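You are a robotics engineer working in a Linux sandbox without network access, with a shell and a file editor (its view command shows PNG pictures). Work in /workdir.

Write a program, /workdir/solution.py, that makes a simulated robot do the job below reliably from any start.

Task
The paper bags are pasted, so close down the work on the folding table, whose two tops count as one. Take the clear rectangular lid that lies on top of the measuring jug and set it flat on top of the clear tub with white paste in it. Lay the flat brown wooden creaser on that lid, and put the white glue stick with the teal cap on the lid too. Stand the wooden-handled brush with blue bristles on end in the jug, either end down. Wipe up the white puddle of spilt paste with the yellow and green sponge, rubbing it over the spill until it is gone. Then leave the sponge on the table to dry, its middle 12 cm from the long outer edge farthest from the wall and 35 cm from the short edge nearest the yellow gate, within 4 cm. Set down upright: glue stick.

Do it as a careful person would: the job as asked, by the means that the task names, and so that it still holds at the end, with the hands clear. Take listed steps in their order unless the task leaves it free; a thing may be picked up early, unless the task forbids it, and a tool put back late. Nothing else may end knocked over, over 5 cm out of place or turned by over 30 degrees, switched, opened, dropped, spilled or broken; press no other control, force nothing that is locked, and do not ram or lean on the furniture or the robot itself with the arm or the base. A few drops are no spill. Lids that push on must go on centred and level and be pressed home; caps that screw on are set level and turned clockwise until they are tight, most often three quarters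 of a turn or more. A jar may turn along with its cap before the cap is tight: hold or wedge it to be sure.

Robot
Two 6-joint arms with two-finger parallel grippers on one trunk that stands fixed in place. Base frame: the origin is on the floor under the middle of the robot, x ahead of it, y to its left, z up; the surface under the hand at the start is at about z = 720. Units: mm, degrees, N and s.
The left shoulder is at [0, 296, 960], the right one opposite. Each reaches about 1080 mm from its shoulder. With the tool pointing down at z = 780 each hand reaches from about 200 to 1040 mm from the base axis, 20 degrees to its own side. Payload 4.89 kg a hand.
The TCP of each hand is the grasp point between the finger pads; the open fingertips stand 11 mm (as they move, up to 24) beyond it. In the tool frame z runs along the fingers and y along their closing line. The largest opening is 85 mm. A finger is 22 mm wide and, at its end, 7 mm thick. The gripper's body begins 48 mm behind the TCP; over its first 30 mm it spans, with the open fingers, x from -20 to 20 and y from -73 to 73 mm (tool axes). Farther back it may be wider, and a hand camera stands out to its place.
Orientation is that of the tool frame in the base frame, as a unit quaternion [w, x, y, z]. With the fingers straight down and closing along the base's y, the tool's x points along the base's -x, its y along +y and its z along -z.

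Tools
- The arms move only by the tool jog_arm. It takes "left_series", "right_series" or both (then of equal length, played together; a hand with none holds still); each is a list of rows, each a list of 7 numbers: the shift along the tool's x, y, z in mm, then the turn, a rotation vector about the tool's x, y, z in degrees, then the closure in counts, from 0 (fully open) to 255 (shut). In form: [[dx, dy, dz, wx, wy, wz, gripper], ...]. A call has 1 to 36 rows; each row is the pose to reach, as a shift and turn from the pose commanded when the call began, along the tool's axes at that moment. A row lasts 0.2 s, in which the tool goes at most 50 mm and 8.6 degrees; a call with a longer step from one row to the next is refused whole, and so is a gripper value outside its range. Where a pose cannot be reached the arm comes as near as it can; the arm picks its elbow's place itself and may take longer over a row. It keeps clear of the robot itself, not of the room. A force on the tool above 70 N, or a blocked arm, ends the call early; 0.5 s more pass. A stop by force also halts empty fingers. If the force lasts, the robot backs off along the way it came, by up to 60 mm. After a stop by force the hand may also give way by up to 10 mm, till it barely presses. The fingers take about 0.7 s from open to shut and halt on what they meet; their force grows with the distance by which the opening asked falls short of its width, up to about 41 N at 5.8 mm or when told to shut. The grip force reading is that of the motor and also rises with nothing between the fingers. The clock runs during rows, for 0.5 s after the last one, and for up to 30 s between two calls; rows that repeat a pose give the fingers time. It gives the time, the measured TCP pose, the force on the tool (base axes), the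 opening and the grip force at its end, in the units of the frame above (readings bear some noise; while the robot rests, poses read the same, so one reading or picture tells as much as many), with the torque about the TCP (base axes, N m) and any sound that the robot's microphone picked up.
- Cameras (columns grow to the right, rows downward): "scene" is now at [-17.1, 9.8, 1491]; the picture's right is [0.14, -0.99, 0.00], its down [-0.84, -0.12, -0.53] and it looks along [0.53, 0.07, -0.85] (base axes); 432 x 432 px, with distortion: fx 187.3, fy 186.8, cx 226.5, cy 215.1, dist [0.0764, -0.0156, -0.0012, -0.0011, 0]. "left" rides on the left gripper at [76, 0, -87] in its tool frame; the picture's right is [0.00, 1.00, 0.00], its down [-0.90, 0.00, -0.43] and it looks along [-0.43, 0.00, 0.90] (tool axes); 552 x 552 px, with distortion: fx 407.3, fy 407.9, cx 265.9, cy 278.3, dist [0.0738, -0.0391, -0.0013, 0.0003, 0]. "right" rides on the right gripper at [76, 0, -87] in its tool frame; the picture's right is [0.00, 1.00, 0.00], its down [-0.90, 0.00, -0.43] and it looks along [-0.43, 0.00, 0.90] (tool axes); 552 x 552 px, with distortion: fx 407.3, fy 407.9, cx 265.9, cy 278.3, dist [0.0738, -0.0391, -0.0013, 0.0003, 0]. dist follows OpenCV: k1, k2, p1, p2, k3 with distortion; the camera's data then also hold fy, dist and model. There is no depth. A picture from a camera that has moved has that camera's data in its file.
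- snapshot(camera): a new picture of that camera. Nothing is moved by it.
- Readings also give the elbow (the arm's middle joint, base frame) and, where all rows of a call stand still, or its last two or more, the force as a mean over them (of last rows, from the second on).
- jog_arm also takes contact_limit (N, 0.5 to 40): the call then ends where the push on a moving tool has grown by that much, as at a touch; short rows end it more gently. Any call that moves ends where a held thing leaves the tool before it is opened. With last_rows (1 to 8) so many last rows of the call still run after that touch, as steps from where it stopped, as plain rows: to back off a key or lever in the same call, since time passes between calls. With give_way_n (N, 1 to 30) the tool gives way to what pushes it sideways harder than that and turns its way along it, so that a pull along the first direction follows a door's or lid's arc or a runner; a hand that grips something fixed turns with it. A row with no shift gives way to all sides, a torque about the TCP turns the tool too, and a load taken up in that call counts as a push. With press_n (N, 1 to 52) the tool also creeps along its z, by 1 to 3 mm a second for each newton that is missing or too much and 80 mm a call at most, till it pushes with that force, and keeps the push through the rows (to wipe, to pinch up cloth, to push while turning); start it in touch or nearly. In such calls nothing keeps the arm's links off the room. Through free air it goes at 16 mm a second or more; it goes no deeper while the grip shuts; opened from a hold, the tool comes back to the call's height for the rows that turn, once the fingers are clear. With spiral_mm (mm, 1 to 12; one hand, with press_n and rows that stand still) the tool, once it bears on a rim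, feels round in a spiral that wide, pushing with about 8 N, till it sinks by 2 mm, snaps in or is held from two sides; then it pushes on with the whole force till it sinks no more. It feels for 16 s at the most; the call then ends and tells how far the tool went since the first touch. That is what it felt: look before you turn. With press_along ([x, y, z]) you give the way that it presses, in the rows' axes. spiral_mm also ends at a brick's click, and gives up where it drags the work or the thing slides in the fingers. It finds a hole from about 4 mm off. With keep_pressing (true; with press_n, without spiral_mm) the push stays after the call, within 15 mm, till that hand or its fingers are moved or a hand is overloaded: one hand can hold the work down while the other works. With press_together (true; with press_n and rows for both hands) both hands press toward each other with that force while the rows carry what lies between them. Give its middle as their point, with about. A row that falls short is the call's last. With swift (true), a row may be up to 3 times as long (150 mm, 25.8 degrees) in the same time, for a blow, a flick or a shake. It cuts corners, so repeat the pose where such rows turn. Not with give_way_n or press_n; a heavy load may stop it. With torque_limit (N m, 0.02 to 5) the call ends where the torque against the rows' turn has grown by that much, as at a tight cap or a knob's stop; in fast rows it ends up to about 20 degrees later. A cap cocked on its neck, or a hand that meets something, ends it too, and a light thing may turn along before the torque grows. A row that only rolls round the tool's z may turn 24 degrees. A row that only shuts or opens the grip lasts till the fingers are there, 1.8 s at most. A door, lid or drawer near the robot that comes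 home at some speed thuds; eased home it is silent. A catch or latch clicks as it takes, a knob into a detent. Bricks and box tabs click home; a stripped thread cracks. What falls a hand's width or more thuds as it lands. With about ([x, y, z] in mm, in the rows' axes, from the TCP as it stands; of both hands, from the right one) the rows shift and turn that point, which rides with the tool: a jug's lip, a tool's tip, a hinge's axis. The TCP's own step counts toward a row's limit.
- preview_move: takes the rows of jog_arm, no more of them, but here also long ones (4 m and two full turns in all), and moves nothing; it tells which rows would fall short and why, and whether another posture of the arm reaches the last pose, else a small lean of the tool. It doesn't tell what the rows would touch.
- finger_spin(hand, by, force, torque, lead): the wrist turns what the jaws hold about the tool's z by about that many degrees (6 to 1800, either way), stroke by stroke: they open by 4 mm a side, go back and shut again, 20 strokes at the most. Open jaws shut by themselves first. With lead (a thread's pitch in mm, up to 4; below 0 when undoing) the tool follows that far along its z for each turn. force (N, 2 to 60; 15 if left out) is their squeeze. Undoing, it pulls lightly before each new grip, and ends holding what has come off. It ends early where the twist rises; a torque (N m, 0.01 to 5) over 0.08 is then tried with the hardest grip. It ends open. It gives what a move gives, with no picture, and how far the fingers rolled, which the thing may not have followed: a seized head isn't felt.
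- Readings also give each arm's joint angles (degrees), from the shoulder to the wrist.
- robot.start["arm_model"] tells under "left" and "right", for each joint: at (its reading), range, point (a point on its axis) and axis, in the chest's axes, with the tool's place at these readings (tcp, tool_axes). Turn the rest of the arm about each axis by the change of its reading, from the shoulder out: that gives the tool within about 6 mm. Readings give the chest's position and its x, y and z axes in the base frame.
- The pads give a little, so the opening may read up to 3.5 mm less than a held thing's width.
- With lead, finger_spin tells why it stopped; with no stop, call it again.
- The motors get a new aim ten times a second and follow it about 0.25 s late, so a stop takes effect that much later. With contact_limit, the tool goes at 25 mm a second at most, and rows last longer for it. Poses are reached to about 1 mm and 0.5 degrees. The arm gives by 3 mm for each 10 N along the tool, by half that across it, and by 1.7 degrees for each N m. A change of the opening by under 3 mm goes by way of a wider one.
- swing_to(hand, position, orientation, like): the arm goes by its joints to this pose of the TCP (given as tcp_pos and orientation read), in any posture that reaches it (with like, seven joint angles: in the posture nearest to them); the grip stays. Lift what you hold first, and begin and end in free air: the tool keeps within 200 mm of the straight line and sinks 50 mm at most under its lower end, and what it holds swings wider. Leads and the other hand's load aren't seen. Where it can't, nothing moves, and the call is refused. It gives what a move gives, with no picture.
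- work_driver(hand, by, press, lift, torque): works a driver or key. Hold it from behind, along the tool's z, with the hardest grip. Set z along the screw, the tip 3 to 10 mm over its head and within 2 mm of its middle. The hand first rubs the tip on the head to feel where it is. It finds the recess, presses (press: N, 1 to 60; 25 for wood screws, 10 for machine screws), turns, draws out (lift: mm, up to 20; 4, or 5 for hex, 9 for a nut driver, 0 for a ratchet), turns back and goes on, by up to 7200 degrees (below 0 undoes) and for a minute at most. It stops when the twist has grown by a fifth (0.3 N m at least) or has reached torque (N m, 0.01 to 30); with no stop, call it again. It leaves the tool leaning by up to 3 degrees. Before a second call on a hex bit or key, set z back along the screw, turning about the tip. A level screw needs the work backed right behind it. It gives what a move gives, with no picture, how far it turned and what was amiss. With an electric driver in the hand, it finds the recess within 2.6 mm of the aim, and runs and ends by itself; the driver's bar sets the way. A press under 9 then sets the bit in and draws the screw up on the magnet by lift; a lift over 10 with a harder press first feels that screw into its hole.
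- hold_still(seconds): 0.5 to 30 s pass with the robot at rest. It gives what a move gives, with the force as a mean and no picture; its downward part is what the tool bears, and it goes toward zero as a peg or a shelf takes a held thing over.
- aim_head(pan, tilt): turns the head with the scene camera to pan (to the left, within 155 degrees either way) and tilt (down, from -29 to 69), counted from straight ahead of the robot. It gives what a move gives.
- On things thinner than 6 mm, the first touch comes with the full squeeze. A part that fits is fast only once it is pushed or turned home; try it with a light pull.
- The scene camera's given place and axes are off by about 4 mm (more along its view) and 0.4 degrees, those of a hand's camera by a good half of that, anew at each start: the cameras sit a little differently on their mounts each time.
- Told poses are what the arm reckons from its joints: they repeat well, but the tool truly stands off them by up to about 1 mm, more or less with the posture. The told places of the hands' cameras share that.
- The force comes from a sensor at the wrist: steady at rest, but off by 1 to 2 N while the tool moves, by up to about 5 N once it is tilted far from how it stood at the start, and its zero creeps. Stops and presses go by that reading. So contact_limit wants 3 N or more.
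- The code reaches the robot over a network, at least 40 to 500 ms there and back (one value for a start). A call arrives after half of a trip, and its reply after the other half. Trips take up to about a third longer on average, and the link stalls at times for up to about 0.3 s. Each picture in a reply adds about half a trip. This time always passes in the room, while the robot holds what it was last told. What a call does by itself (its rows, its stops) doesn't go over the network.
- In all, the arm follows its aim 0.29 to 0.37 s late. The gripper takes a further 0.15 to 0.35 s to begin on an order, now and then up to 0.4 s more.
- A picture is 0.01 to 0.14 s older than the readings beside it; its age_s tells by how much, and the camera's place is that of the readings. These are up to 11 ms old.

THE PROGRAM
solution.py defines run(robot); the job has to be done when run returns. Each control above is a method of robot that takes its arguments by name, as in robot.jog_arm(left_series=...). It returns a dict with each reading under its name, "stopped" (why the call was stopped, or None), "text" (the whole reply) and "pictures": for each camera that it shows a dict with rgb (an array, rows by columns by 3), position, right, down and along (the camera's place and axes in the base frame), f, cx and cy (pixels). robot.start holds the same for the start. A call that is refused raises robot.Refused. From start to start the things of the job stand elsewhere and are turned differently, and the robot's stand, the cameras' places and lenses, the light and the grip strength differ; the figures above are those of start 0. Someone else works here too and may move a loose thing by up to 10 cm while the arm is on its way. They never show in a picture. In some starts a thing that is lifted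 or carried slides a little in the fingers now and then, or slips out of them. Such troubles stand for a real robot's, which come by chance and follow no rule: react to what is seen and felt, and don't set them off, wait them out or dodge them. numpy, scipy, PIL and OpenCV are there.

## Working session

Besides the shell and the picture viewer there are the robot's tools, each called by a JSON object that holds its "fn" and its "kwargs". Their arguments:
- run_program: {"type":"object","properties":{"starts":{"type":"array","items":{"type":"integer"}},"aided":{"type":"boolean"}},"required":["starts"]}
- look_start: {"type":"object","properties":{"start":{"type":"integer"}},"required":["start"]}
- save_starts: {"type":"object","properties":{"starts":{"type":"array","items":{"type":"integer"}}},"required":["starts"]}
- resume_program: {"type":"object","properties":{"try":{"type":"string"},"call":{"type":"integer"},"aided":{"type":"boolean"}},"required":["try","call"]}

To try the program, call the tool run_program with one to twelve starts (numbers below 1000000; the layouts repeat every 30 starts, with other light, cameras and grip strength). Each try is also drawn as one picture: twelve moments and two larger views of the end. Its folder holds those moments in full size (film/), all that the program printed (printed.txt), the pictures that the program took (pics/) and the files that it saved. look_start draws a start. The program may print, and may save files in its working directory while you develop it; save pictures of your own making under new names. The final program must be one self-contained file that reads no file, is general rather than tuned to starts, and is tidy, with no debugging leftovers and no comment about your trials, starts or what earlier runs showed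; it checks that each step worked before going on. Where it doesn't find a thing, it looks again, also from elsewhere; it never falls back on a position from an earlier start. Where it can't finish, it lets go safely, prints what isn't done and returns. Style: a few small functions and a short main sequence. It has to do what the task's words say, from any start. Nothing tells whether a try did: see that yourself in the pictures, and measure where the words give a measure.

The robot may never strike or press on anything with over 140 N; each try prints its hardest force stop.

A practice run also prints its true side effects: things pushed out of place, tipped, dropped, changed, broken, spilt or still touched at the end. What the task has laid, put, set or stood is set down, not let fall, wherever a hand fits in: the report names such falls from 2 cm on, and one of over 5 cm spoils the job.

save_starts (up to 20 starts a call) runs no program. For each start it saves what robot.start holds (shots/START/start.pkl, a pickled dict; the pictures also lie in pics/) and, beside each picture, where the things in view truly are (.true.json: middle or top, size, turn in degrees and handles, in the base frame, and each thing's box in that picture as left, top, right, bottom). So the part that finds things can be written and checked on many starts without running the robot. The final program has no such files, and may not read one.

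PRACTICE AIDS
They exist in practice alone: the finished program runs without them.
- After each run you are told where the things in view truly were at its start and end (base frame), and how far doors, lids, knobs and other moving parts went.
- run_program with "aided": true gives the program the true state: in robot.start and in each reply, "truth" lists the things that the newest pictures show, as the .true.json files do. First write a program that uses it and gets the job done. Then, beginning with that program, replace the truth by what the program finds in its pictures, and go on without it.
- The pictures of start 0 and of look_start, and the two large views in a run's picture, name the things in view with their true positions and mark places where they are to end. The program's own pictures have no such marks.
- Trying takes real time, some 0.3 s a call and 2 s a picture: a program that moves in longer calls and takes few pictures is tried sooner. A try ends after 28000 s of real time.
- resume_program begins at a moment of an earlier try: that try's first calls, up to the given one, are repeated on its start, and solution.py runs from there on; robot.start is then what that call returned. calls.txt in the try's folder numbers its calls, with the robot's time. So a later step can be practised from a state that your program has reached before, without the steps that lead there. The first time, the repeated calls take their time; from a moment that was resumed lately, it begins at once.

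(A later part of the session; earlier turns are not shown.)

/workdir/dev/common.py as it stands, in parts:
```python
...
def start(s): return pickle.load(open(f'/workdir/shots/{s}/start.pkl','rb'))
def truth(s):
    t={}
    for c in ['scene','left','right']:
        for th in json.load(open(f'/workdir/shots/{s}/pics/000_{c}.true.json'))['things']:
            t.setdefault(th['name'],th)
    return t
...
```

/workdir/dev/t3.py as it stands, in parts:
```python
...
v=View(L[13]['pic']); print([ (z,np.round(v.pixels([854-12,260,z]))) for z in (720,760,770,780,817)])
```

View /workdir/dev/a.png

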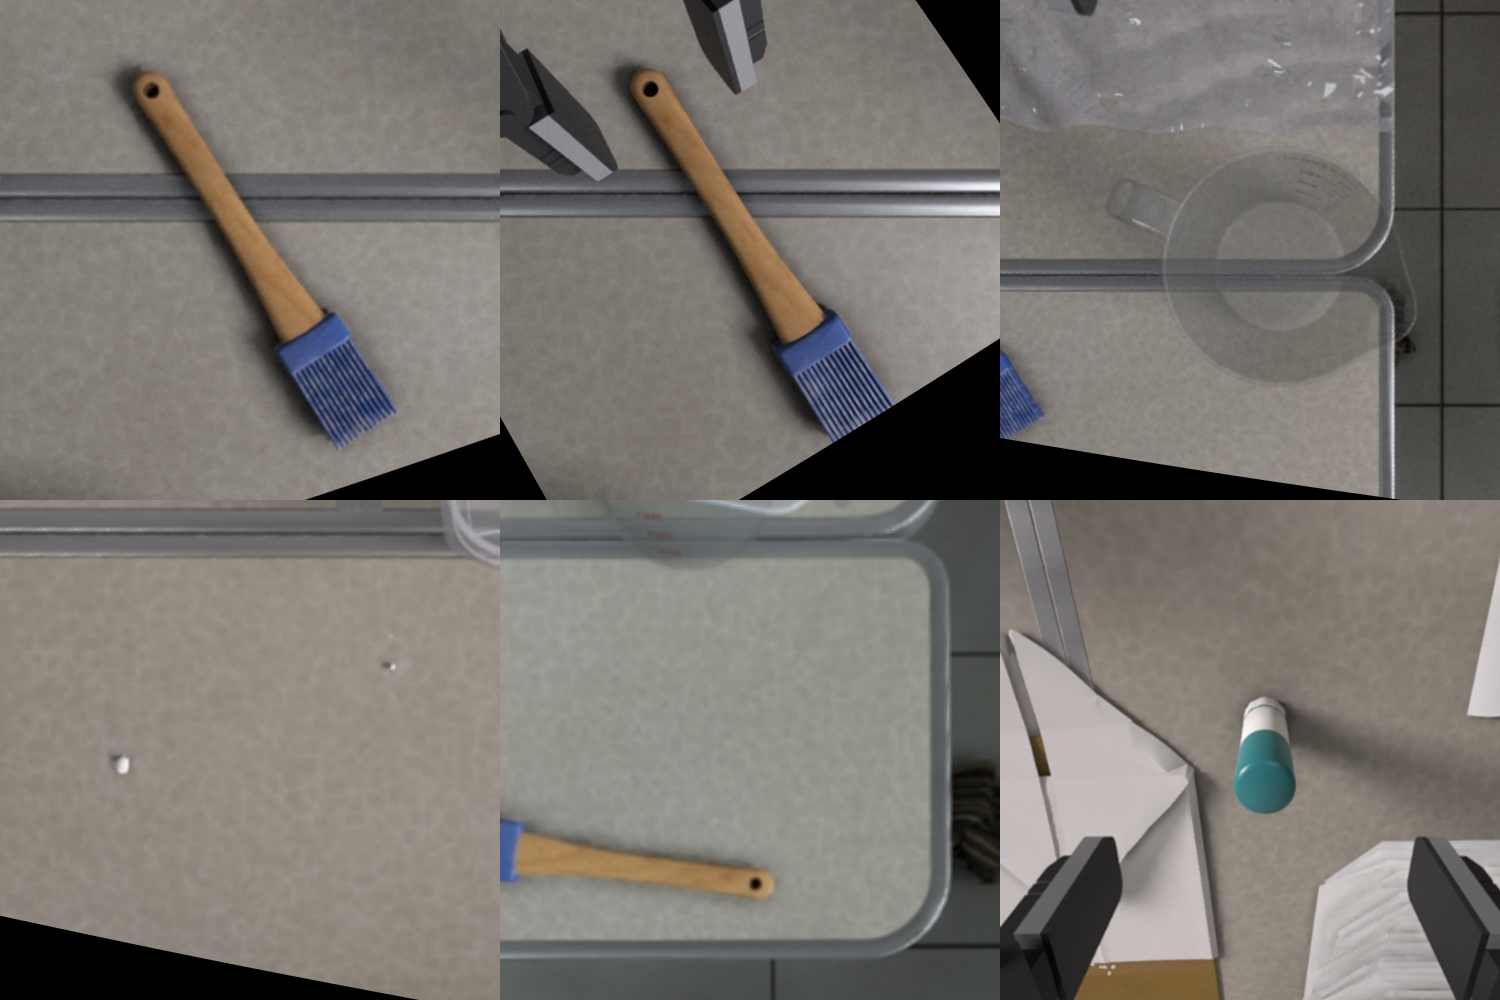

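```bash
cd /workdir && ls -la . dev runs && cat dev/motion0.py dev/aided1.py
```

```text
.:
total 48
drwxr-xr-x  7 agent agent  4096 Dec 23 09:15 .
drwxr-xr-x 22 root  root   4096 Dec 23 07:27 ..
drwxr-xr-x  2 agent agent  4096 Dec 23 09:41 dev
drwxr-xr-x  2 agent agent  4096 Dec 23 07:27 pics
drwxr-xr-x 20 agent agent  4096 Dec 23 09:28 runs
drwxr-xr-x 32 agent agent  4096 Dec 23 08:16 shots
-rw-r--r--  1 agent agent 12532 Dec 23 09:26 solution.py
drwxr-xr-x  3 agent agent  4096 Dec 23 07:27 start0

dev:
total 21168
drwxr-xr-x 2 agent agent    4096 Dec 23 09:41 .
drwxr-xr-x 7 agent agent    4096 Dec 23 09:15 ..
-rw-r--r-- 1 agent agent 1505629 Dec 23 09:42 a.png
-rw-r--r-- 1 agent agent    7690 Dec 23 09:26 aided1.py
-rw-r--r-- 1 agent agent 2099046 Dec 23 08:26 b.png
-rw-r--r-- 1 agent agent    2937 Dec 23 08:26 base0.py
-rw-r--r-- 1 agent agent    1211 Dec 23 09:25 common.py
-rw-r--r-- 1 agent agent 3509897 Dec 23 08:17 m0.png
-rw-r--r-- 1 agent agent 3609723 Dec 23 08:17 m12.png
-rw-r--r-- 1 agent agent 3696145 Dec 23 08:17 m18.png
-rw-r--r-- 1 agent agent 3512090 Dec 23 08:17 m24.png
-rw-r--r-- 1 agent agent 3669349 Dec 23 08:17 m6.png
-rw-r--r-- 1 agent agent     598 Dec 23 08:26 mont.py
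-rw-r--r-- 1 agent agent    4842 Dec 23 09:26 motion0.py
-rw-r--r-- 1 agent agent    4326 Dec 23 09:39 p1.py
-rw-r--r-- 1 agent agent     633 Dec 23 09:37 show.py
-rw-r--r-- 1 agent agent     989 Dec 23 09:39 t1.py
-rw-r--r-- 1 agent agent    1689 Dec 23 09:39 t2.py
-rw-r--r-- 1 agent agent    1803 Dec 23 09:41 t3.py

runs:
total 80
drwxr-xr-x 20 agent agent 4096 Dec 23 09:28 .
drwxr-xr-x  7 agent agent 4096 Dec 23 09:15 ..
drwxr-xr-x  4 agent agent 4096 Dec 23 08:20 003_start0
drwxr-xr-x  4 agent agent 4096 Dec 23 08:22 004_start0
drwxr-xr-x  4 agent agent 4096 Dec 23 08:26 005_start0
drwxr-xr-x  4 agent agent 4096 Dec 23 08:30 006_start0
drwxr-xr-x  4 agent agent 4096 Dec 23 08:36 007_start0
drwxr-xr-x  4 agent agent 4096 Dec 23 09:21 008_start0
drwxr-xr-x  4 agent agent 4096 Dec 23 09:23 008_start1
drwxr-xr-x  4 agent agent 4096 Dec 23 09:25 008_start10
drwxr-xr-x  4 agent agent 4096 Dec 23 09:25 008_start11
drwxr-xr-x  4 agent agent 4096 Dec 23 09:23 008_start2
drwxr-xr-x  4 agent agent 4096 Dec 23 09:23 008_start3
drwxr-xr-x  4 agent agent 4096 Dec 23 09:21 008_start4
drwxr-xr-x  4 agent agent 4096 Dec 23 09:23 008_start5
drwxr-xr-x  4 agent agent 4096 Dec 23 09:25 008_start6
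drwxr-xr-x  4 agent agent 4096 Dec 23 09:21 008_start7
drwxr-xr-x  4 agent agent 4096 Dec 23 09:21 008_start8
drwxr-xr-x  4 agent agent 4096 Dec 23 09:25 008_start9
drwxr-xr-x  4 agent agent 4096 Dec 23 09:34 009_start0
import numpy as np, cv2, json, time
from scipy.spatial.transform import Rotation

TABLE = 720.0
CAMERA = np.array([76.0, 0.0, -87.0])

def heading(yaw):
    return np.array([np.cos(np.radians(yaw)), np.sin(np.radians(yaw)), 0.0])

def wrap(angle, period=360.0):
    return (angle + period / 2) % period - period / 2

def bearing(v):
    return float(np.degrees(np.arctan2(v[1], v[0])))

def axes(yaw, pitch):
    return Rotation.from_euler("ZY", [yaw, -pitch], degrees=True).as_matrix() * [-1, 1, -1]

def tip(width):
    return np.sqrt(57.15 ** 2 - (width / 2 - 6.4) ** 2) - 33.1

def raised(pose, dz):
    return np.array(pose, float) + [0, 0, dz, 0, 0]

class Arm:
    def __init__(self, robot, side, readings):
        self.robot, self.side, self.readings = robot, side, readings
        self.sign = 1 if side == "left" else -1
        self.base = np.array([60.0, 420.0 * self.sign, 960.0])
        self.counts, self.yaw = 0, 0.0
    def read(self, name):
        return self.readings[f"{self.side}_{name}"]
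    def frame(self):
        return Rotation.from_quat(np.roll(self.read("orientation"), -1)).as_matrix()
    def pose(self):
        R = self.frame()
        yaw = self.yaw + wrap(bearing(R[:, 1]) - 90 - self.yaw)
        pitch = np.degrees(np.arctan2(R[:, 2] @ heading(yaw), -R[2, 2]))
        return np.array([*self.read("tcp_pos"), yaw, pitch])
    def azimuth(self, point):
        d = np.asarray(point[:2]) - self.base[:2]
        return bearing(d) + self.sign * np.degrees(np.arcsin(min(1, 134 / np.hypot(*d))))
    def slack(self, pose):
        z = axes(*pose[3:])[:, 2]
        wrist = pose[:3] - 242 * z
        az = self.azimuth(wrist)
        link = np.cross(z, heading(az + 90))
        end = wrist - 100 * link / np.linalg.norm(link) - self.base
        return min(817 - np.hypot(end @ heading(az), end[2]), 2 * (165 - abs(pose[3] - az)))
    def jog(self, rows, **options):
        reply = self.robot.jog_arm(**{f"{self.side}_series": rows}, **options)
        self.readings.update(reply)
        dbg(f"  [{reply['time']:.0f}] {self.side} {len(rows)} rows ->", np.round(self.pose(), 1).tolist(), self.read('force'), 'w', self.read('width'), self.read('grip_force'), reply['stopped'] or '', reply.get('sound',''))
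        return reply["stopped"]
    def move(self, *poses, step=45.0, turn=8.0, **options):
        path = [self.pose()]
        for pose in poses:
            d = np.asarray(pose, float) - path[-1]
            n = int(np.ceil(max(np.linalg.norm(d[:3]) / step, np.hypot(*d[3:]) / turn, 1)))
            path += list(path[-1] + np.outer(np.arange(1, n + 1) / n, d))
        path = path[1:] + path[-1:]
        while path:
            here, R = self.pose(), self.frame()
            part = [p for p in path[:36]]
            while np.hypot(*(part[-1][3:] - here[3:])) > 170: part.pop()
            rows = [[*R.T @ (p[:3] - here[:3]), *Rotation.from_matrix(R.T @ axes(*p[3:])).as_rotvec(degrees=True), self.counts] for p in part]
            self.yaw = (here[3] + part[-1][3]) / 2
            stopped = self.jog([[float(v) for v in row] for row in rows], **options)
            self.yaw = self.pose()[3]
            if stopped: return stopped
            path = path[len(part):]
    def open(self, width):
        self.counts = int(round(255 * (1 - width / 85)))
        self.jog([[0, 0, 0, 0, 0, 0, self.counts]] * 2)
        return self.read("width")
    def snap(self, tag=''):
        r = self.robot.snapshot(camera=self.side)
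        self.readings.update(r)
        if 'truth' in r:
            for t in r['truth']: TRUTH[t['name']] = t
        pic = r['pictures'][self.side]
        LOG.append({'tag': tag, 'side': self.side, 'pose': self.pose(), 'width': self.read('width'), 'truth': dict(TRUTH), 'seen': [t['name'] for t in r.get('truth', [])], 'pic': pic})
        return pic
    def viewpoint(self, target, distance, yaw=None):
        for lean in (0, 10, 20, 30, 40, 50):
            for y in ([yaw] if yaw is not None else []) + [self.azimuth(target)]:
                eye = np.asarray(target[:3]) + distance * (np.cos(np.radians(lean)) * np.array([0, 0, 1]) - np.sin(np.radians(lean)) * heading(y))
                pose = np.array([*eye - axes(y, lean - 13) @ CAMERA, y, lean - 13])
                if self.slack(pose) > 15: return pose
        return pose
    def travel(self, pose, height=960, **options):
        here = self.pose()
        way = [raised(p, max(0, height - p[2])) for p in (here, np.asarray(pose, float))]
        return self.move(*way, pose, **options)

TRUTH, LOG = {}, []
def save_log():
    import pickle
    pickle.dump(LOG, open('log.pkl', 'wb'))

def dbg(*a):
    with open('debug.txt','a') as f: print(*a,file=f)
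def tr(name):
    t=TRUTH[name]; return f"{name}: {t['centre']} yaw {t.get('yaw')} tilt {t.get('tilt')} z {t.get('foot_top_z')} {t.get('corners','')}"
def near_yaw(arm, p, yaw, period=180):
    az = arm.azimuth(p); return az + wrap(yaw - az, period)
def touch(arm, pose, depth=6, limit=3, step=1.2):
    arm.move(raised(pose, depth))
    return arm.move(raised(pose, -5), step=step, contact_limit=limit)
def placing(grasp, anchor, target, yaw, pitch):
    off = axes(*grasp[3:]).T @ (np.asarray(anchor) - grasp[:3])
    return np.array([*(np.asarray(target) - axes(yaw, pitch) @ off), yaw, pitch])
def park(arm):
    arm.travel([430, 430 * arm.sign, 1080, 0, 0])

def lid_step(L, R):
    t = TRUTH['tub lid']; c = np.array([*t['centre'][:2], 872]); 
    R.travel(R.viewpoint(c, 300, near_yaw(R, c, t['yaw']))); R.snap('lid')
    t = TRUTH['tub lid']; c = np.array([*t['centre'][:2], 868]); u = TRUTH['paste tub']; d = np.array([*u['centre'][:2], 776.5])
    best = None
    for y in t['yaw'] + 180 * np.arange(-2, 3):
        for s in (1, -1):
            g = np.array([*(c + s * 65 * heading(y + 90) + [0, 0, tip(26)]), y, 0])
            for y2 in u['yaw'] + 180 * np.arange(-2, 3):
                p = placing(g, c, d, y2, 0)
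                m = min(R.slack(g), R.slack(p), R.slack(raised(p, 130)), 60) - abs(y2 - y) / 20 - abs(y) / 50
                if best is None or m > best[0]: best = (m, g, p)
    _, g, p = best; dbg('lid plan', best)
    R.counts = 177
    R.travel(raised(g, 60)); R.snap('lid pre')
    touch(R, g); R.move(raised(R.pose(), 0.4)); R.open(0); R.snap('lid held'); dbg(tr('tub lid'))
    R.move(raised(g, 35), step=15); R.travel(raised(p, 100), height=g[2] + 35, step=30); R.snap('lid over tub'); dbg(tr('tub lid'), tr('paste tub'))
    touch(R, p, 8); R.snap('lid down'); dbg(tr('tub lid'))
    R.open(14); R.move(raised(R.pose(), 40))
    R.counts = 0
    R.move(R.viewpoint(d, 280, p[3])); R.snap('lid on tub'); dbg(tr('tub lid'), tr('paste tub'))
    park(R)

def creaser_step(L):
    t = TRUTH['wooden creaser']; c = np.array(t['centre'], float)
    L.travel(L.viewpoint(c, 280)); L.snap('creaser')
    for k in range(2):
        t = TRUTH['wooden creaser']; c = np.array([*t['centre'][:2], 720.])
        mid = c + -19.5 * heading(t['yaw']) + -11 * heading(t['yaw'] + 90) + 5 * heading(t['yaw'] + 35.5)
        y = near_yaw(L, c, t['yaw'] + 125.5 + 90)
        g = np.array([mid[0], mid[1], 720 + tip(69) + 1, y, 0])
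        L.travel(raised(g, 70), height=850); L.snap('creaser pre')
        if np.hypot(*(c - TRUTH['wooden creaser']['centre'])[:2]) < 3: break
    L.move(raised(g, 12)); L.move(g, step=3, contact_limit=4); L.snap('creaser down'); L.open(0); dbg(tr('wooden creaser'))
    L.move(raised(g, 100), step=25); L.snap('creaser held'); dbg(tr('wooden creaser'))
    u = TRUTH['tub lid']; ly = near_yaw(L, u['centre'], u['yaw'])
    d = np.array([*u['centre'][:2], 776.5]) - 30 * heading(ly)
    p = placing(g, c, d, ly, 0)
    L.travel(raised(p, 50), height=860, step=30); L.snap('creaser over lid')
    touch(L, p, 8); L.open(80); L.move(raised(L.pose(), 100)); L.snap('creaser placed'); dbg(tr('wooden creaser'), tr('tub lid'))
    return ly

def glue_step(L, ly):
    t = TRUTH['glue stick']; c = np.array(t['centre'], float)
    L.counts = 0
    L.travel(L.viewpoint(c, 280)); L.snap('glue')
    for k in range(2):
        t = TRUTH['glue stick']; c = np.array([*t['centre'][:2], 720.])
        for pitch in (0, 10, 20, 30):
            g = np.array([c[0], c[1], 803, L.azimuth(c), pitch])
            if L.slack(raised(g, 60)) > 20: break
        L.travel(raised(g, 70), height=880); L.snap('glue pre')
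        if np.hypot(*(c - TRUTH['glue stick']['centre'])[:2]) < 3: break
    L.move(g, step=15); L.snap('glue down'); L.open(0); dbg(tr('glue stick'))
    L.move(raised(g, 100), step=25); L.snap('glue held'); dbg(tr('glue stick'))
    u = TRUTH['tub lid']
    d = np.array([*u['centre'][:2], 776.5]) + 52 * heading(ly)
    p = placing(g, c, d, L.azimuth(d), g[4])
    L.travel(raised(p, 30), height=900, step=30); L.snap('glue over lid')
    touch(L, p, 8); L.open(60); L.move(raised(L.pose(), 70)); L.counts = 0; L.move(L.viewpoint(d, 300)); L.snap('glue placed'); dbg(tr('glue stick'), tr('tub lid'))
    park(L)

def brush_step(R):
    t = TRUTH['measuring jug']; j = np.array([*t['centre'][:2], 865]) - 14.3 * heading(t['yaw'])
    R.travel(R.viewpoint(j, 280)); R.snap('jug')
    t = TRUTH['paste brush']; c = np.array(t['centre'], float)
    R.travel(R.viewpoint(c, 330)); R.snap('brush')
    for k in range(2):
        t = TRUTH['paste brush']; c = np.array([*t['centre'][:2], 725.5])
        y = near_yaw(R, c, t['yaw'] + 180, 360); th = 30
        hold = c + 78 * heading(y)
        z = axes(y, -th)[:, 2]
        g = np.array([*(hold - z * 20), y, -th]); g[2] = 721 + 24 * np.cos(np.radians(th)) + 11 * np.sin(np.radians(th))
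        R.counts = 135
        R.travel(raised(g, 80), height=900); R.snap('brush pre')
        if np.hypot(*(c - TRUTH['paste brush']['centre'])[:2]) < 3: break
    touch(R, g, 8); R.move(raised(R.pose(), 2.3)); g = R.pose(); R.open(0); dbg(tr('paste brush'))
    end = c - 103 * heading(y)
    R.move(raised(g, 180), step=25); R.snap('brush held'); dbg(tr('paste brush'))
    y2 = R.azimuth(j)
    p = placing(g, end, [j[0], j[1], 724], y2, 90 - th)
    R.move(np.array([g[0], g[1], p[2] + 170, g[3], g[4]]), raised(p, 170), step=30); R.snap('brush over jug'); dbg(tr('paste brush'))
    touch(R, p, 12); R.snap('brush down'); dbg(tr('paste brush'))
    foot = np.array([j[0], j[1], 724 + R.pose()[2] - p[2] + 0.5])
    R.move(*[placing(g, end, foot, y2, 90 - th - a) for a in (6, 12, 18)], turn=3); R.snap('brush leant'); dbg(tr('paste brush'))
    R.open(50); q = R.pose(); q[:3] -= 60 * axes(*q[3:])[:, 2]; R.move(q, raised(q, 50)); R.counts = 0
    R.move(R.viewpoint(j, 280)); R.snap('brush placed'); dbg(tr('paste brush'), tr('measuring jug'))
    park(R)

def sponge_step(L):
    t = TRUTH['sponge']; c = np.array(t['centre'], float)
    tb = TRUTH['folding table']['top']; pud = np.array([tb[0] - 286, tb[1] + 52, 720])
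    L.travel(L.viewpoint(pud, 280)); L.snap('puddle')
    L.travel(L.viewpoint(c, 280)); L.snap('sponge')
    for k in range(2):
        t = TRUTH['sponge']; c = np.array([*t['centre'][:2], 720.]); k4 = np.array(t['corners'])[:, :2]
        e = max((k4[1] - k4[0], k4[2] - k4[1]), key=np.linalg.norm)
        g = np.array([c[0], c[1], 733 + tip(50), near_yaw(L, c, bearing(e)), 0])
        L.travel(raised(g, 80), height=860); L.snap('sponge pre')
        if np.hypot(*(c - TRUTH['sponge']['centre'])[:2]) < 3: break
    L.move(g, step=15); L.open(50); dbg(tr('sponge'))
    L.move(raised(g, 60), step=25); L.snap('sponge held'); dbg(tr('sponge'))
    w = np.array([pud[0], pud[1], g[2], 0, 0])
    for rnd in range(3):
        L.travel(raised(w, 20), height=800)
        touch(L, w, 6); w[2] = L.pose()[2]
        way = [w + [dx, dy, 0, 0, 0] for dx, dy in ((-15, 45), (-15, -45), (15, -45), (15, 45), (0, 0))]
        L.move(*way, step=15, press_n=6); dbg(tr('sponge'))
        L.move(raised(w, 30), w + [0, 90, 130, 0, -10]); L.snap('wiped'); dbg(tr('sponge'))
    goal = np.array([tb[0] - 427 + 120, tb[1] - 600 + 350, g[2], 0, 0])
    L.travel(raised(goal, 30), height=810); touch(L, goal, 8); L.open(85); L.move(raised(L.pose(), 100)); L.move(L.viewpoint(goal, 300)); L.snap('sponge placed'); dbg(tr('sponge'))
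    L.move(L.viewpoint(pud, 280)); L.snap('puddle after')
    park(L)

def run(robot):
    rd = dict(robot.start)
    for t in robot.start['truth']: TRUTH[t['name']] = t
    L, R = Arm(robot, 'left', rd), Arm(robot, 'right', rd)
    try:
        park(L)
        lid_step(L, R)
        ly = creaser_step(L)
        glue_step(L, ly)
        brush_step(R)
        sponge_step(L)
    finally:
        save_log()
```

```bash
cd /workdir && cat dev/p1.py dev/common.py dev/show.py dev/mont.py
```

```text
import numpy as np, cv2
from scipy import fft, ndimage, optimize
class View:
    def __init__(self, picture):
        self.eye = np.asarray(picture["position"], float)
        self.axes = np.array([picture[k] for k in ("right", "down", "along")], float)
        self.lens = np.array([[picture["f"], 0, picture["cx"]], [0, picture["fy"], picture["cy"]], [0, 0, 1]])
        self.dist = np.asarray(picture["dist"], float)
        self.tone = np.log(cv2.GaussianBlur(picture["rgb"].astype(np.float32), (0, 0), 0.6) + 8)
    def pixels(self, points):
        d = (np.asarray(points, float) - self.eye) @ self.axes.T
        x, y = np.moveaxis(np.clip(d[..., :2] / np.maximum(d[..., 2:], 1e-3), -0.9, 0.9), -1, 0)
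        k1, k2, p1, p2, k3 = self.dist
        r = x * x + y * y
        g = 1 + r * (k1 + r * (k2 + r * k3))
        bent = np.stack([x * g + 2 * p1 * x * y + p2 * (r + 2 * x * x), y * g + p1 * (r + 2 * y * y) + 2 * p2 * x * y], -1)
        return (bent * np.diag(self.lens)[:2] + self.lens[:2, 2]).astype(np.float32)
    def points(self, pixels, z):
        flat = cv2.undistortPoints(np.asarray(pixels, float).reshape(-1, 1, 2), self.lens, self.dist)[:, 0]
        rays = np.c_[flat, np.ones(len(flat))] @ self.axes
        return self.eye[:2] + rays[:, :2] * (z - self.eye[2]) / np.minimum(rays[:, 2:], -0.05)
    def plan(self, centre, half, z):
        steps = np.arange(-half, half, 1.0)
        x, y = np.meshgrid(centre[0] + steps, centre[1] + steps, indexing="ij")
        return cv2.remap(self.tone, self.pixels(np.stack([x, y, np.full_like(x, z)], -1)), None, cv2.INTER_LINEAR, borderValue=(np.nan,) * 3)

def rounded(length, width, radius):
    a = np.radians(np.arange(0.5, 360))
    ring = radius * np.exp(1j * a) + (length / 2 - radius) * np.sign(np.cos(a)) + 1j * (width / 2 - radius) * np.sign(np.sin(a))
    ring = np.r_[ring, ring[0]]
    run = np.r_[0, np.cumsum(abs(np.diff(ring)))]
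    return np.interp(np.arange(0, run[-1], 2.0), run, ring)

P = dict(fg=0.01, fc=0.006, sig=0.8, blur=1.0)
def edges(view, centre, half, z):
    tone = cv2.GaussianBlur(view.plan(centre, half, z), (0, 0), P['sig'])
    field, power = 0, 1
    for channel in (tone.mean(2) / P['fg'], (tone[..., 2] - tone[..., 0]) / P['fc']):
        gx, gy = np.gradient(channel)
        slope = np.nan_to_num(gx + 1j * gy)
        field, power = field + slope ** 2, power + abs(slope) ** 2
    return ndimage.gaussian_filter(field, P['blur']) / ndimage.gaussian_filter(power, P['blur'])

def score_map(field, ring, yaws):
    coarse = ndimage.gaussian_filter(field, 1.2)[::2, ::2]
    spectrum = fft.fft2(coarse)
    normal = -np.gradient(ring) ** 2; normal /= abs(normal)
    best = np.full(coarse.shape, -1.0); arg = np.zeros(coarse.shape)
    for yaw in yaws:
        t = np.exp(1j * np.radians(yaw)); at = ring * t / 2
        stamp = np.zeros(coarse.shape, np.complex64)
        np.add.at(stamp, (np.rint(at.real).astype(int), np.rint(at.imag).astype(int)), normal * t * t / len(ring))
        s = fft.ifft2(spectrum * fft.fft2(stamp).conj()).real
        arg[s > best] = yaw; best = np.maximum(best, s)
    return best, arg
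def refine(field, ring, x0):
    normal = -np.gradient(ring) ** 2; normal /= abs(normal)
    def cost(q):
        t = np.exp(1j * np.radians(q[2])); at = ring * t + q[0] + 1j * q[1]
        return -np.mean((ndimage.map_coordinates(field, [at.real, at.imag], order=1) * (normal * t * t).conj()).real)
    r = optimize.minimize(cost, x0, method='Nelder-Mead', options=dict(initial_simplex=np.vstack([x0, x0 + np.eye(3)]), xatol=0.05, fatol=1e-3))
    return r.x, -r.fun
def ridge(view, ring, z, x0, gap=3.0, sat=0.05):
    normal = np.gradient(ring) * 1j; normal /= abs(normal)
    bands = ring + gap * np.array([[0], [1], [-1]]) * normal
    blue = view.tone[..., 2]
    def cost(q):
        at = bands * np.exp(1j * np.radians(q[2])) + q[0] + 1j * q[1]
        uv = view.pixels(np.stack([at.real, at.imag, np.full(at.shape, z)], -1))
        on, a, b = ndimage.map_coordinates(blue, [uv[..., 1], uv[..., 0]], order=1, cval=np.nan)
        return -np.mean(np.nan_to_num(np.tanh((on - a) / sat) + np.tanh((on - b) / sat))) / 2
    r = optimize.minimize(cost, x0, method='Nelder-Mead', options=dict(initial_simplex=np.vstack([x0, x0 + np.eye(3)*1.5]), xatol=0.05, fatol=1e-3))
    return r.x, -r.fun
import pickle, json, numpy as np, cv2, glob, os
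def start(s): return pickle.load(open(f'/workdir/shots/{s}/start.pkl','rb'))
def truth(s):
    t={}
    for c in ['scene','left','right']:
        for th in json.load(open(f'/workdir/shots/{s}/pics/000_{c}.true.json'))['things']:
            t.setdefault(th['name'],th)
    return t
def load(png):
    d=json.load(open(png[:-4]+'.json'))
    for k in ('position','right','down','along','dist'): d[k]=np.array(d[k],float)
    d['rgb']=cv2.imread(png)[:,:,::-1].copy(); return d
def project(pic,P):
    d=np.asarray(P,float)-pic['position']; z=np.maximum(d@pic['along'],1e-3)
    x=d@pic['right']/z; y=d@pic['down']/z; r2=np.minimum(x*x+y*y,2.5)
    k1,k2,p1,p2,k3=pic['dist']; g=1+r2*(k1+r2*(k2+r2*k3))
    return np.stack([pic['f']*(x*g+2*p1*x*y+p2*(r2+2*x*x))+pic['cx'],pic['fy']*(y*g+p1*(r2+2*y*y)+2*p2*x*y)+pic['cy']],-1)
def ortho(pic,z,x0,x1,y0,y1,res=1.):
    X,Y=np.meshgrid(np.arange(x1,x0,-res),np.arange(y1,y0,-res),indexing='ij')
    uv=project(pic,np.stack([X,Y,np.full_like(X,z)],-1)).astype(np.float32)
    return cv2.remap(pic['rgb'],uv[...,0],uv[...,1],cv2.INTER_LINEAR)
def log(run): return pickle.load(open(f'/workdir/runs/{run}/log.pkl','rb'))
from common import *
import sys
run,cols,size=sys.argv[1],int(sys.argv[2]),int(sys.argv[3]); sel=sys.argv[4:]
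L=log(run); ims=[]
for i,e in enumerate(L):
    if sel and not any((s==str(i)) or (not s.isdigit() and s in e['tag']) for s in sel): continue
    im=cv2.resize(e['pic']['rgb'][:,:,::-1],(size,size),interpolation=cv2.INTER_AREA if size<552 else cv2.INTER_CUBIC).copy()
    cv2.putText(im,f"{i} {e['tag']} {e['side'][0]}",(4,16),0,0.5,(0,255,255),1); ims.append(im)
while len(ims)%cols: ims.append(np.zeros_like(ims[0]))
cv2.imwrite('/workdir/dev/a.png',np.vstack([np.hstack(ims[i:i+cols]) for i in range(0,len(ims),cols)]))
import sys,cv2,numpy as np,glob,os
out,cols,size=sys.argv[1],int(sys.argv[2]),int(sys.argv[3])
ims=[]
for f in sys.argv[4:]:
    im=cv2.imread(f); im=cv2.resize(im,(size,int(size*im.shape[0]/im.shape[1])),interpolation=cv2.INTER_CUBIC if size>im.shape[1] else cv2.INTER_AREA)
    cv2.putText(im,os.path.basename(f)[:-4],(4,16),0,0.5,(0,255,255),1); ims.append(im)
H=max(i.shape[0] for i in ims); ims=[np.pad(i,((0,H-i.shape[0]),(0,0),(0,0))) for i in ims]
while len(ims)%cols: ims.append(np.zeros_like(ims[0]))
cv2.imwrite(out,np.vstack([np.hstack(ims[i:i+cols]) for i in range(0,len(ims),cols)]))
```

View /workdir/start0/pics/000_scene.png

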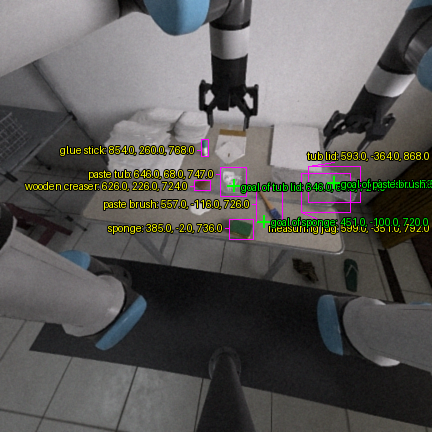

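```bash
cd /workdir/dev && python show.py 009_start0 6 300 && cat t3.py && python - <<'E'
from common import *
import json
print(json.dumps(truth(0),indent=0).replace('\n',' '))
print(start(0).keys())
print({k:(v if k!='rgb' else v.shape) for k,v in start(0)['pictures']['scene'].items()})
E
cat ../runs/009_start0/printed.txt | head -30
```

```text
from common import *
from p1 import *
from collections import defaultdict
S=defaultdict(list)
def hd(y): return np.array([np.cos(np.radians(y)),np.sin(np.radians(y)),0])
for s in range(30):
    d=start(s); t=truth(s)
    for c in ('left','right'):
        v=View(d['pictures'][c]); tb=np.array(t['folding table']['top'])
        b=t['paste brush']; bc=np.array(b['centre'])
        pts={'creaser':t['wooden creaser']['centre'],'cap':np.array(t['glue stick']['centre'])+[0,0,35],'gluebody':np.array(t['glue stick']['centre'])+[0,0,-15],'green':np.array(t['sponge']['centre'])+[0,0,16],
             'wood':bc+10*hd(b['yaw']),'ferrule':bc+57*hd(b['yaw'])+[0,0,4],'bristle':bc+85*hd(b['yaw']),'puddle':tb+[-286,52,0],'card':tb+[350,-26,2],'table':tb+[-380,140,0],'table2':tb+[-130,-330,0]}
        for k,p in pts.items():
            u,w=v.pixels(p)
            if 5<u<546 and 5<w<546 and (w<335 or abs(u-266)<120):
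                S[k].append(v.tone[int(w)-1:int(w)+3,int(u)-1:int(u)+3].reshape(-1,3).mean(0))
for k,a in S.items():
    a=np.array(a); f=lambda x:np.round(np.percentile(x,[0,10,50,90,100]),2)
    print(f'{k:9s}',len(a),'G',np.round(np.exp(np.percentile(a[:,1],[0,50,100]))-8),'R-G',f(a[:,0]-a[:,1]),'B-G',f(a[:,2]-a[:,1]))
L=log('009_start0'); ims=[]
for i,z,n in ((19,726,'paste brush'),(20,726,'paste brush'),(18,865,'measuring jug'),(34,720,None)):
    e=L[i]; c=e['truth'][n]['centre'] if n else [475,202]
    ims.append(ortho(e['pic'],z,c[0]-125,c[0]+125,c[1]-125,c[1]+125,0.5))
e=log('008_start4')[1]; ims.append(ortho(e['pic'],720,360,660,-430,-130,0.6))
ims.append(L[13]['pic']['rgb'][:500,:500])
cv2.imwrite('a.png',np.vstack([np.hstack(ims[:3]),np.hstack(ims[3:])])[:,:,::-1])
v=View(L[13]['pic']); print([ (z,np.round(v.pixels([854-12,260,z]))) for z in (720,760,770,780,817)])
{ "tub lid": { "name": "tub lid", "centre": [ 593.0, -364.0, 868.0 ], "size": [ 183.0, 133.0, 7.0 ], "yaw": 67.0, "tilt": 0, "foot_top_z": [ 865.0, 872.0 ], "box": [ 308, 166, 360, 202 ] }, "paste tub": { "name": "paste tub", "centre": [ 646.0, 68.0, 747.0 ], "size": [ 172.0, 127.0, 54.0 ], "yaw": -173.0, "tilt": 0, "foot_top_z": [ 720.0, 773.0 ], "box": [ 220, 167, 246, 196 ] }, "wooden creaser": { "name": "wooden creaser", "centre": [ 626.0, 226.0, 724.0 ], "size": [ 70.0, 85.0, 9.0 ], "yaw": 30.0, "tilt": 0, "foot_top_z": [ 720.0, 729.0 ], "box": [ 194, 180, 210, 190 ] }, "glue stick": { "name": "glue stick", "centre": [ 854.0, 260.0, 768.0 ], "size": [ 25.0, 24.0, 97.0 ], "yaw": 28.0, "tilt": 0, "foot_top_z": [ 720.0, 817.0 ], "box": [ 201, 139, 208, 156 ] }, "paste brush": { "name": "paste brush", "centre": [ 557.0, -116.0, 726.0 ], "size": [ 206.0, 36.0, 11.0 ], "yaw": -148.0, "tilt": 0, "foot_top_z":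 [ 720.0, 731.0 ], "handles": [ [ 590.0, -95.0, 725.0 ] ], "box": [ 256, 188, 282, 221 ] }, "measuring jug": { "name": "measuring jug", "centre": [ 599.0, -351.0, 792.0 ], "size": [ 173.0, 120.0, 145.0 ], "yaw": 67.0, "tilt": 0, "foot_top_z": [ 720.0, 865.0 ], "handles": [ [ 630.0, -277.0, 800.0 ] ], "box": [ 301, 173, 350, 212 ] }, "sponge": { "name": "sponge", "centre": [ 385.0, -2.0, 736.0 ], "corners": [ [ 423.0, 36.0, 723.0 ], [ 364.0, 48.0, 723.0 ], [ 347.0, -40.0, 737.0 ], [ 406.0, -52.0, 723.0 ] ], "top_z": 752.0, "box": [ 229, 219, 253, 239 ] }, "folding table": { "name": "folding table", "top": [ 761.0, 150.0, 720.0 ], "size": [ 1200.0, 854.0 ], "yaw": -90.0 } }
dict_keys(['stopped', 'text', 'time', 'left_tcp_pos', 'left_orientation', 'left_force', 'left_wrist_torque', 'left_width', 'left_grip_force', 'left_joint angles', 'left_elbow', 'right_tcp_pos', 'right_orientation', 'right_force', 'right_wrist_torque', 'right_width', 'right_grip_force', 'right_joint angles', 'right_elbow', 'chest position', 'chest axes', 'head pan, tilt', 'pictures', 'arm_model'])
{'position': array([ -17.1,    9.8, 1491. ]), 'right': array([ 0.1407, -0.9901,  0.    ]), 'down': array([-0.8389, -0.1192, -0.531 ]), 'along': array([ 0.5257,  0.0747, -0.8474]), 'f': 187.3, 'cx': 226.5, 'cy': 215.1, 'fy': 186.8, 'dist': array([ 0.0764, -0.0156, -0.0012, -0.0011,  0.    ]), 'model': 'radial', 'age_s': 0.114, 'rgb': (432, 432, 3)}
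```

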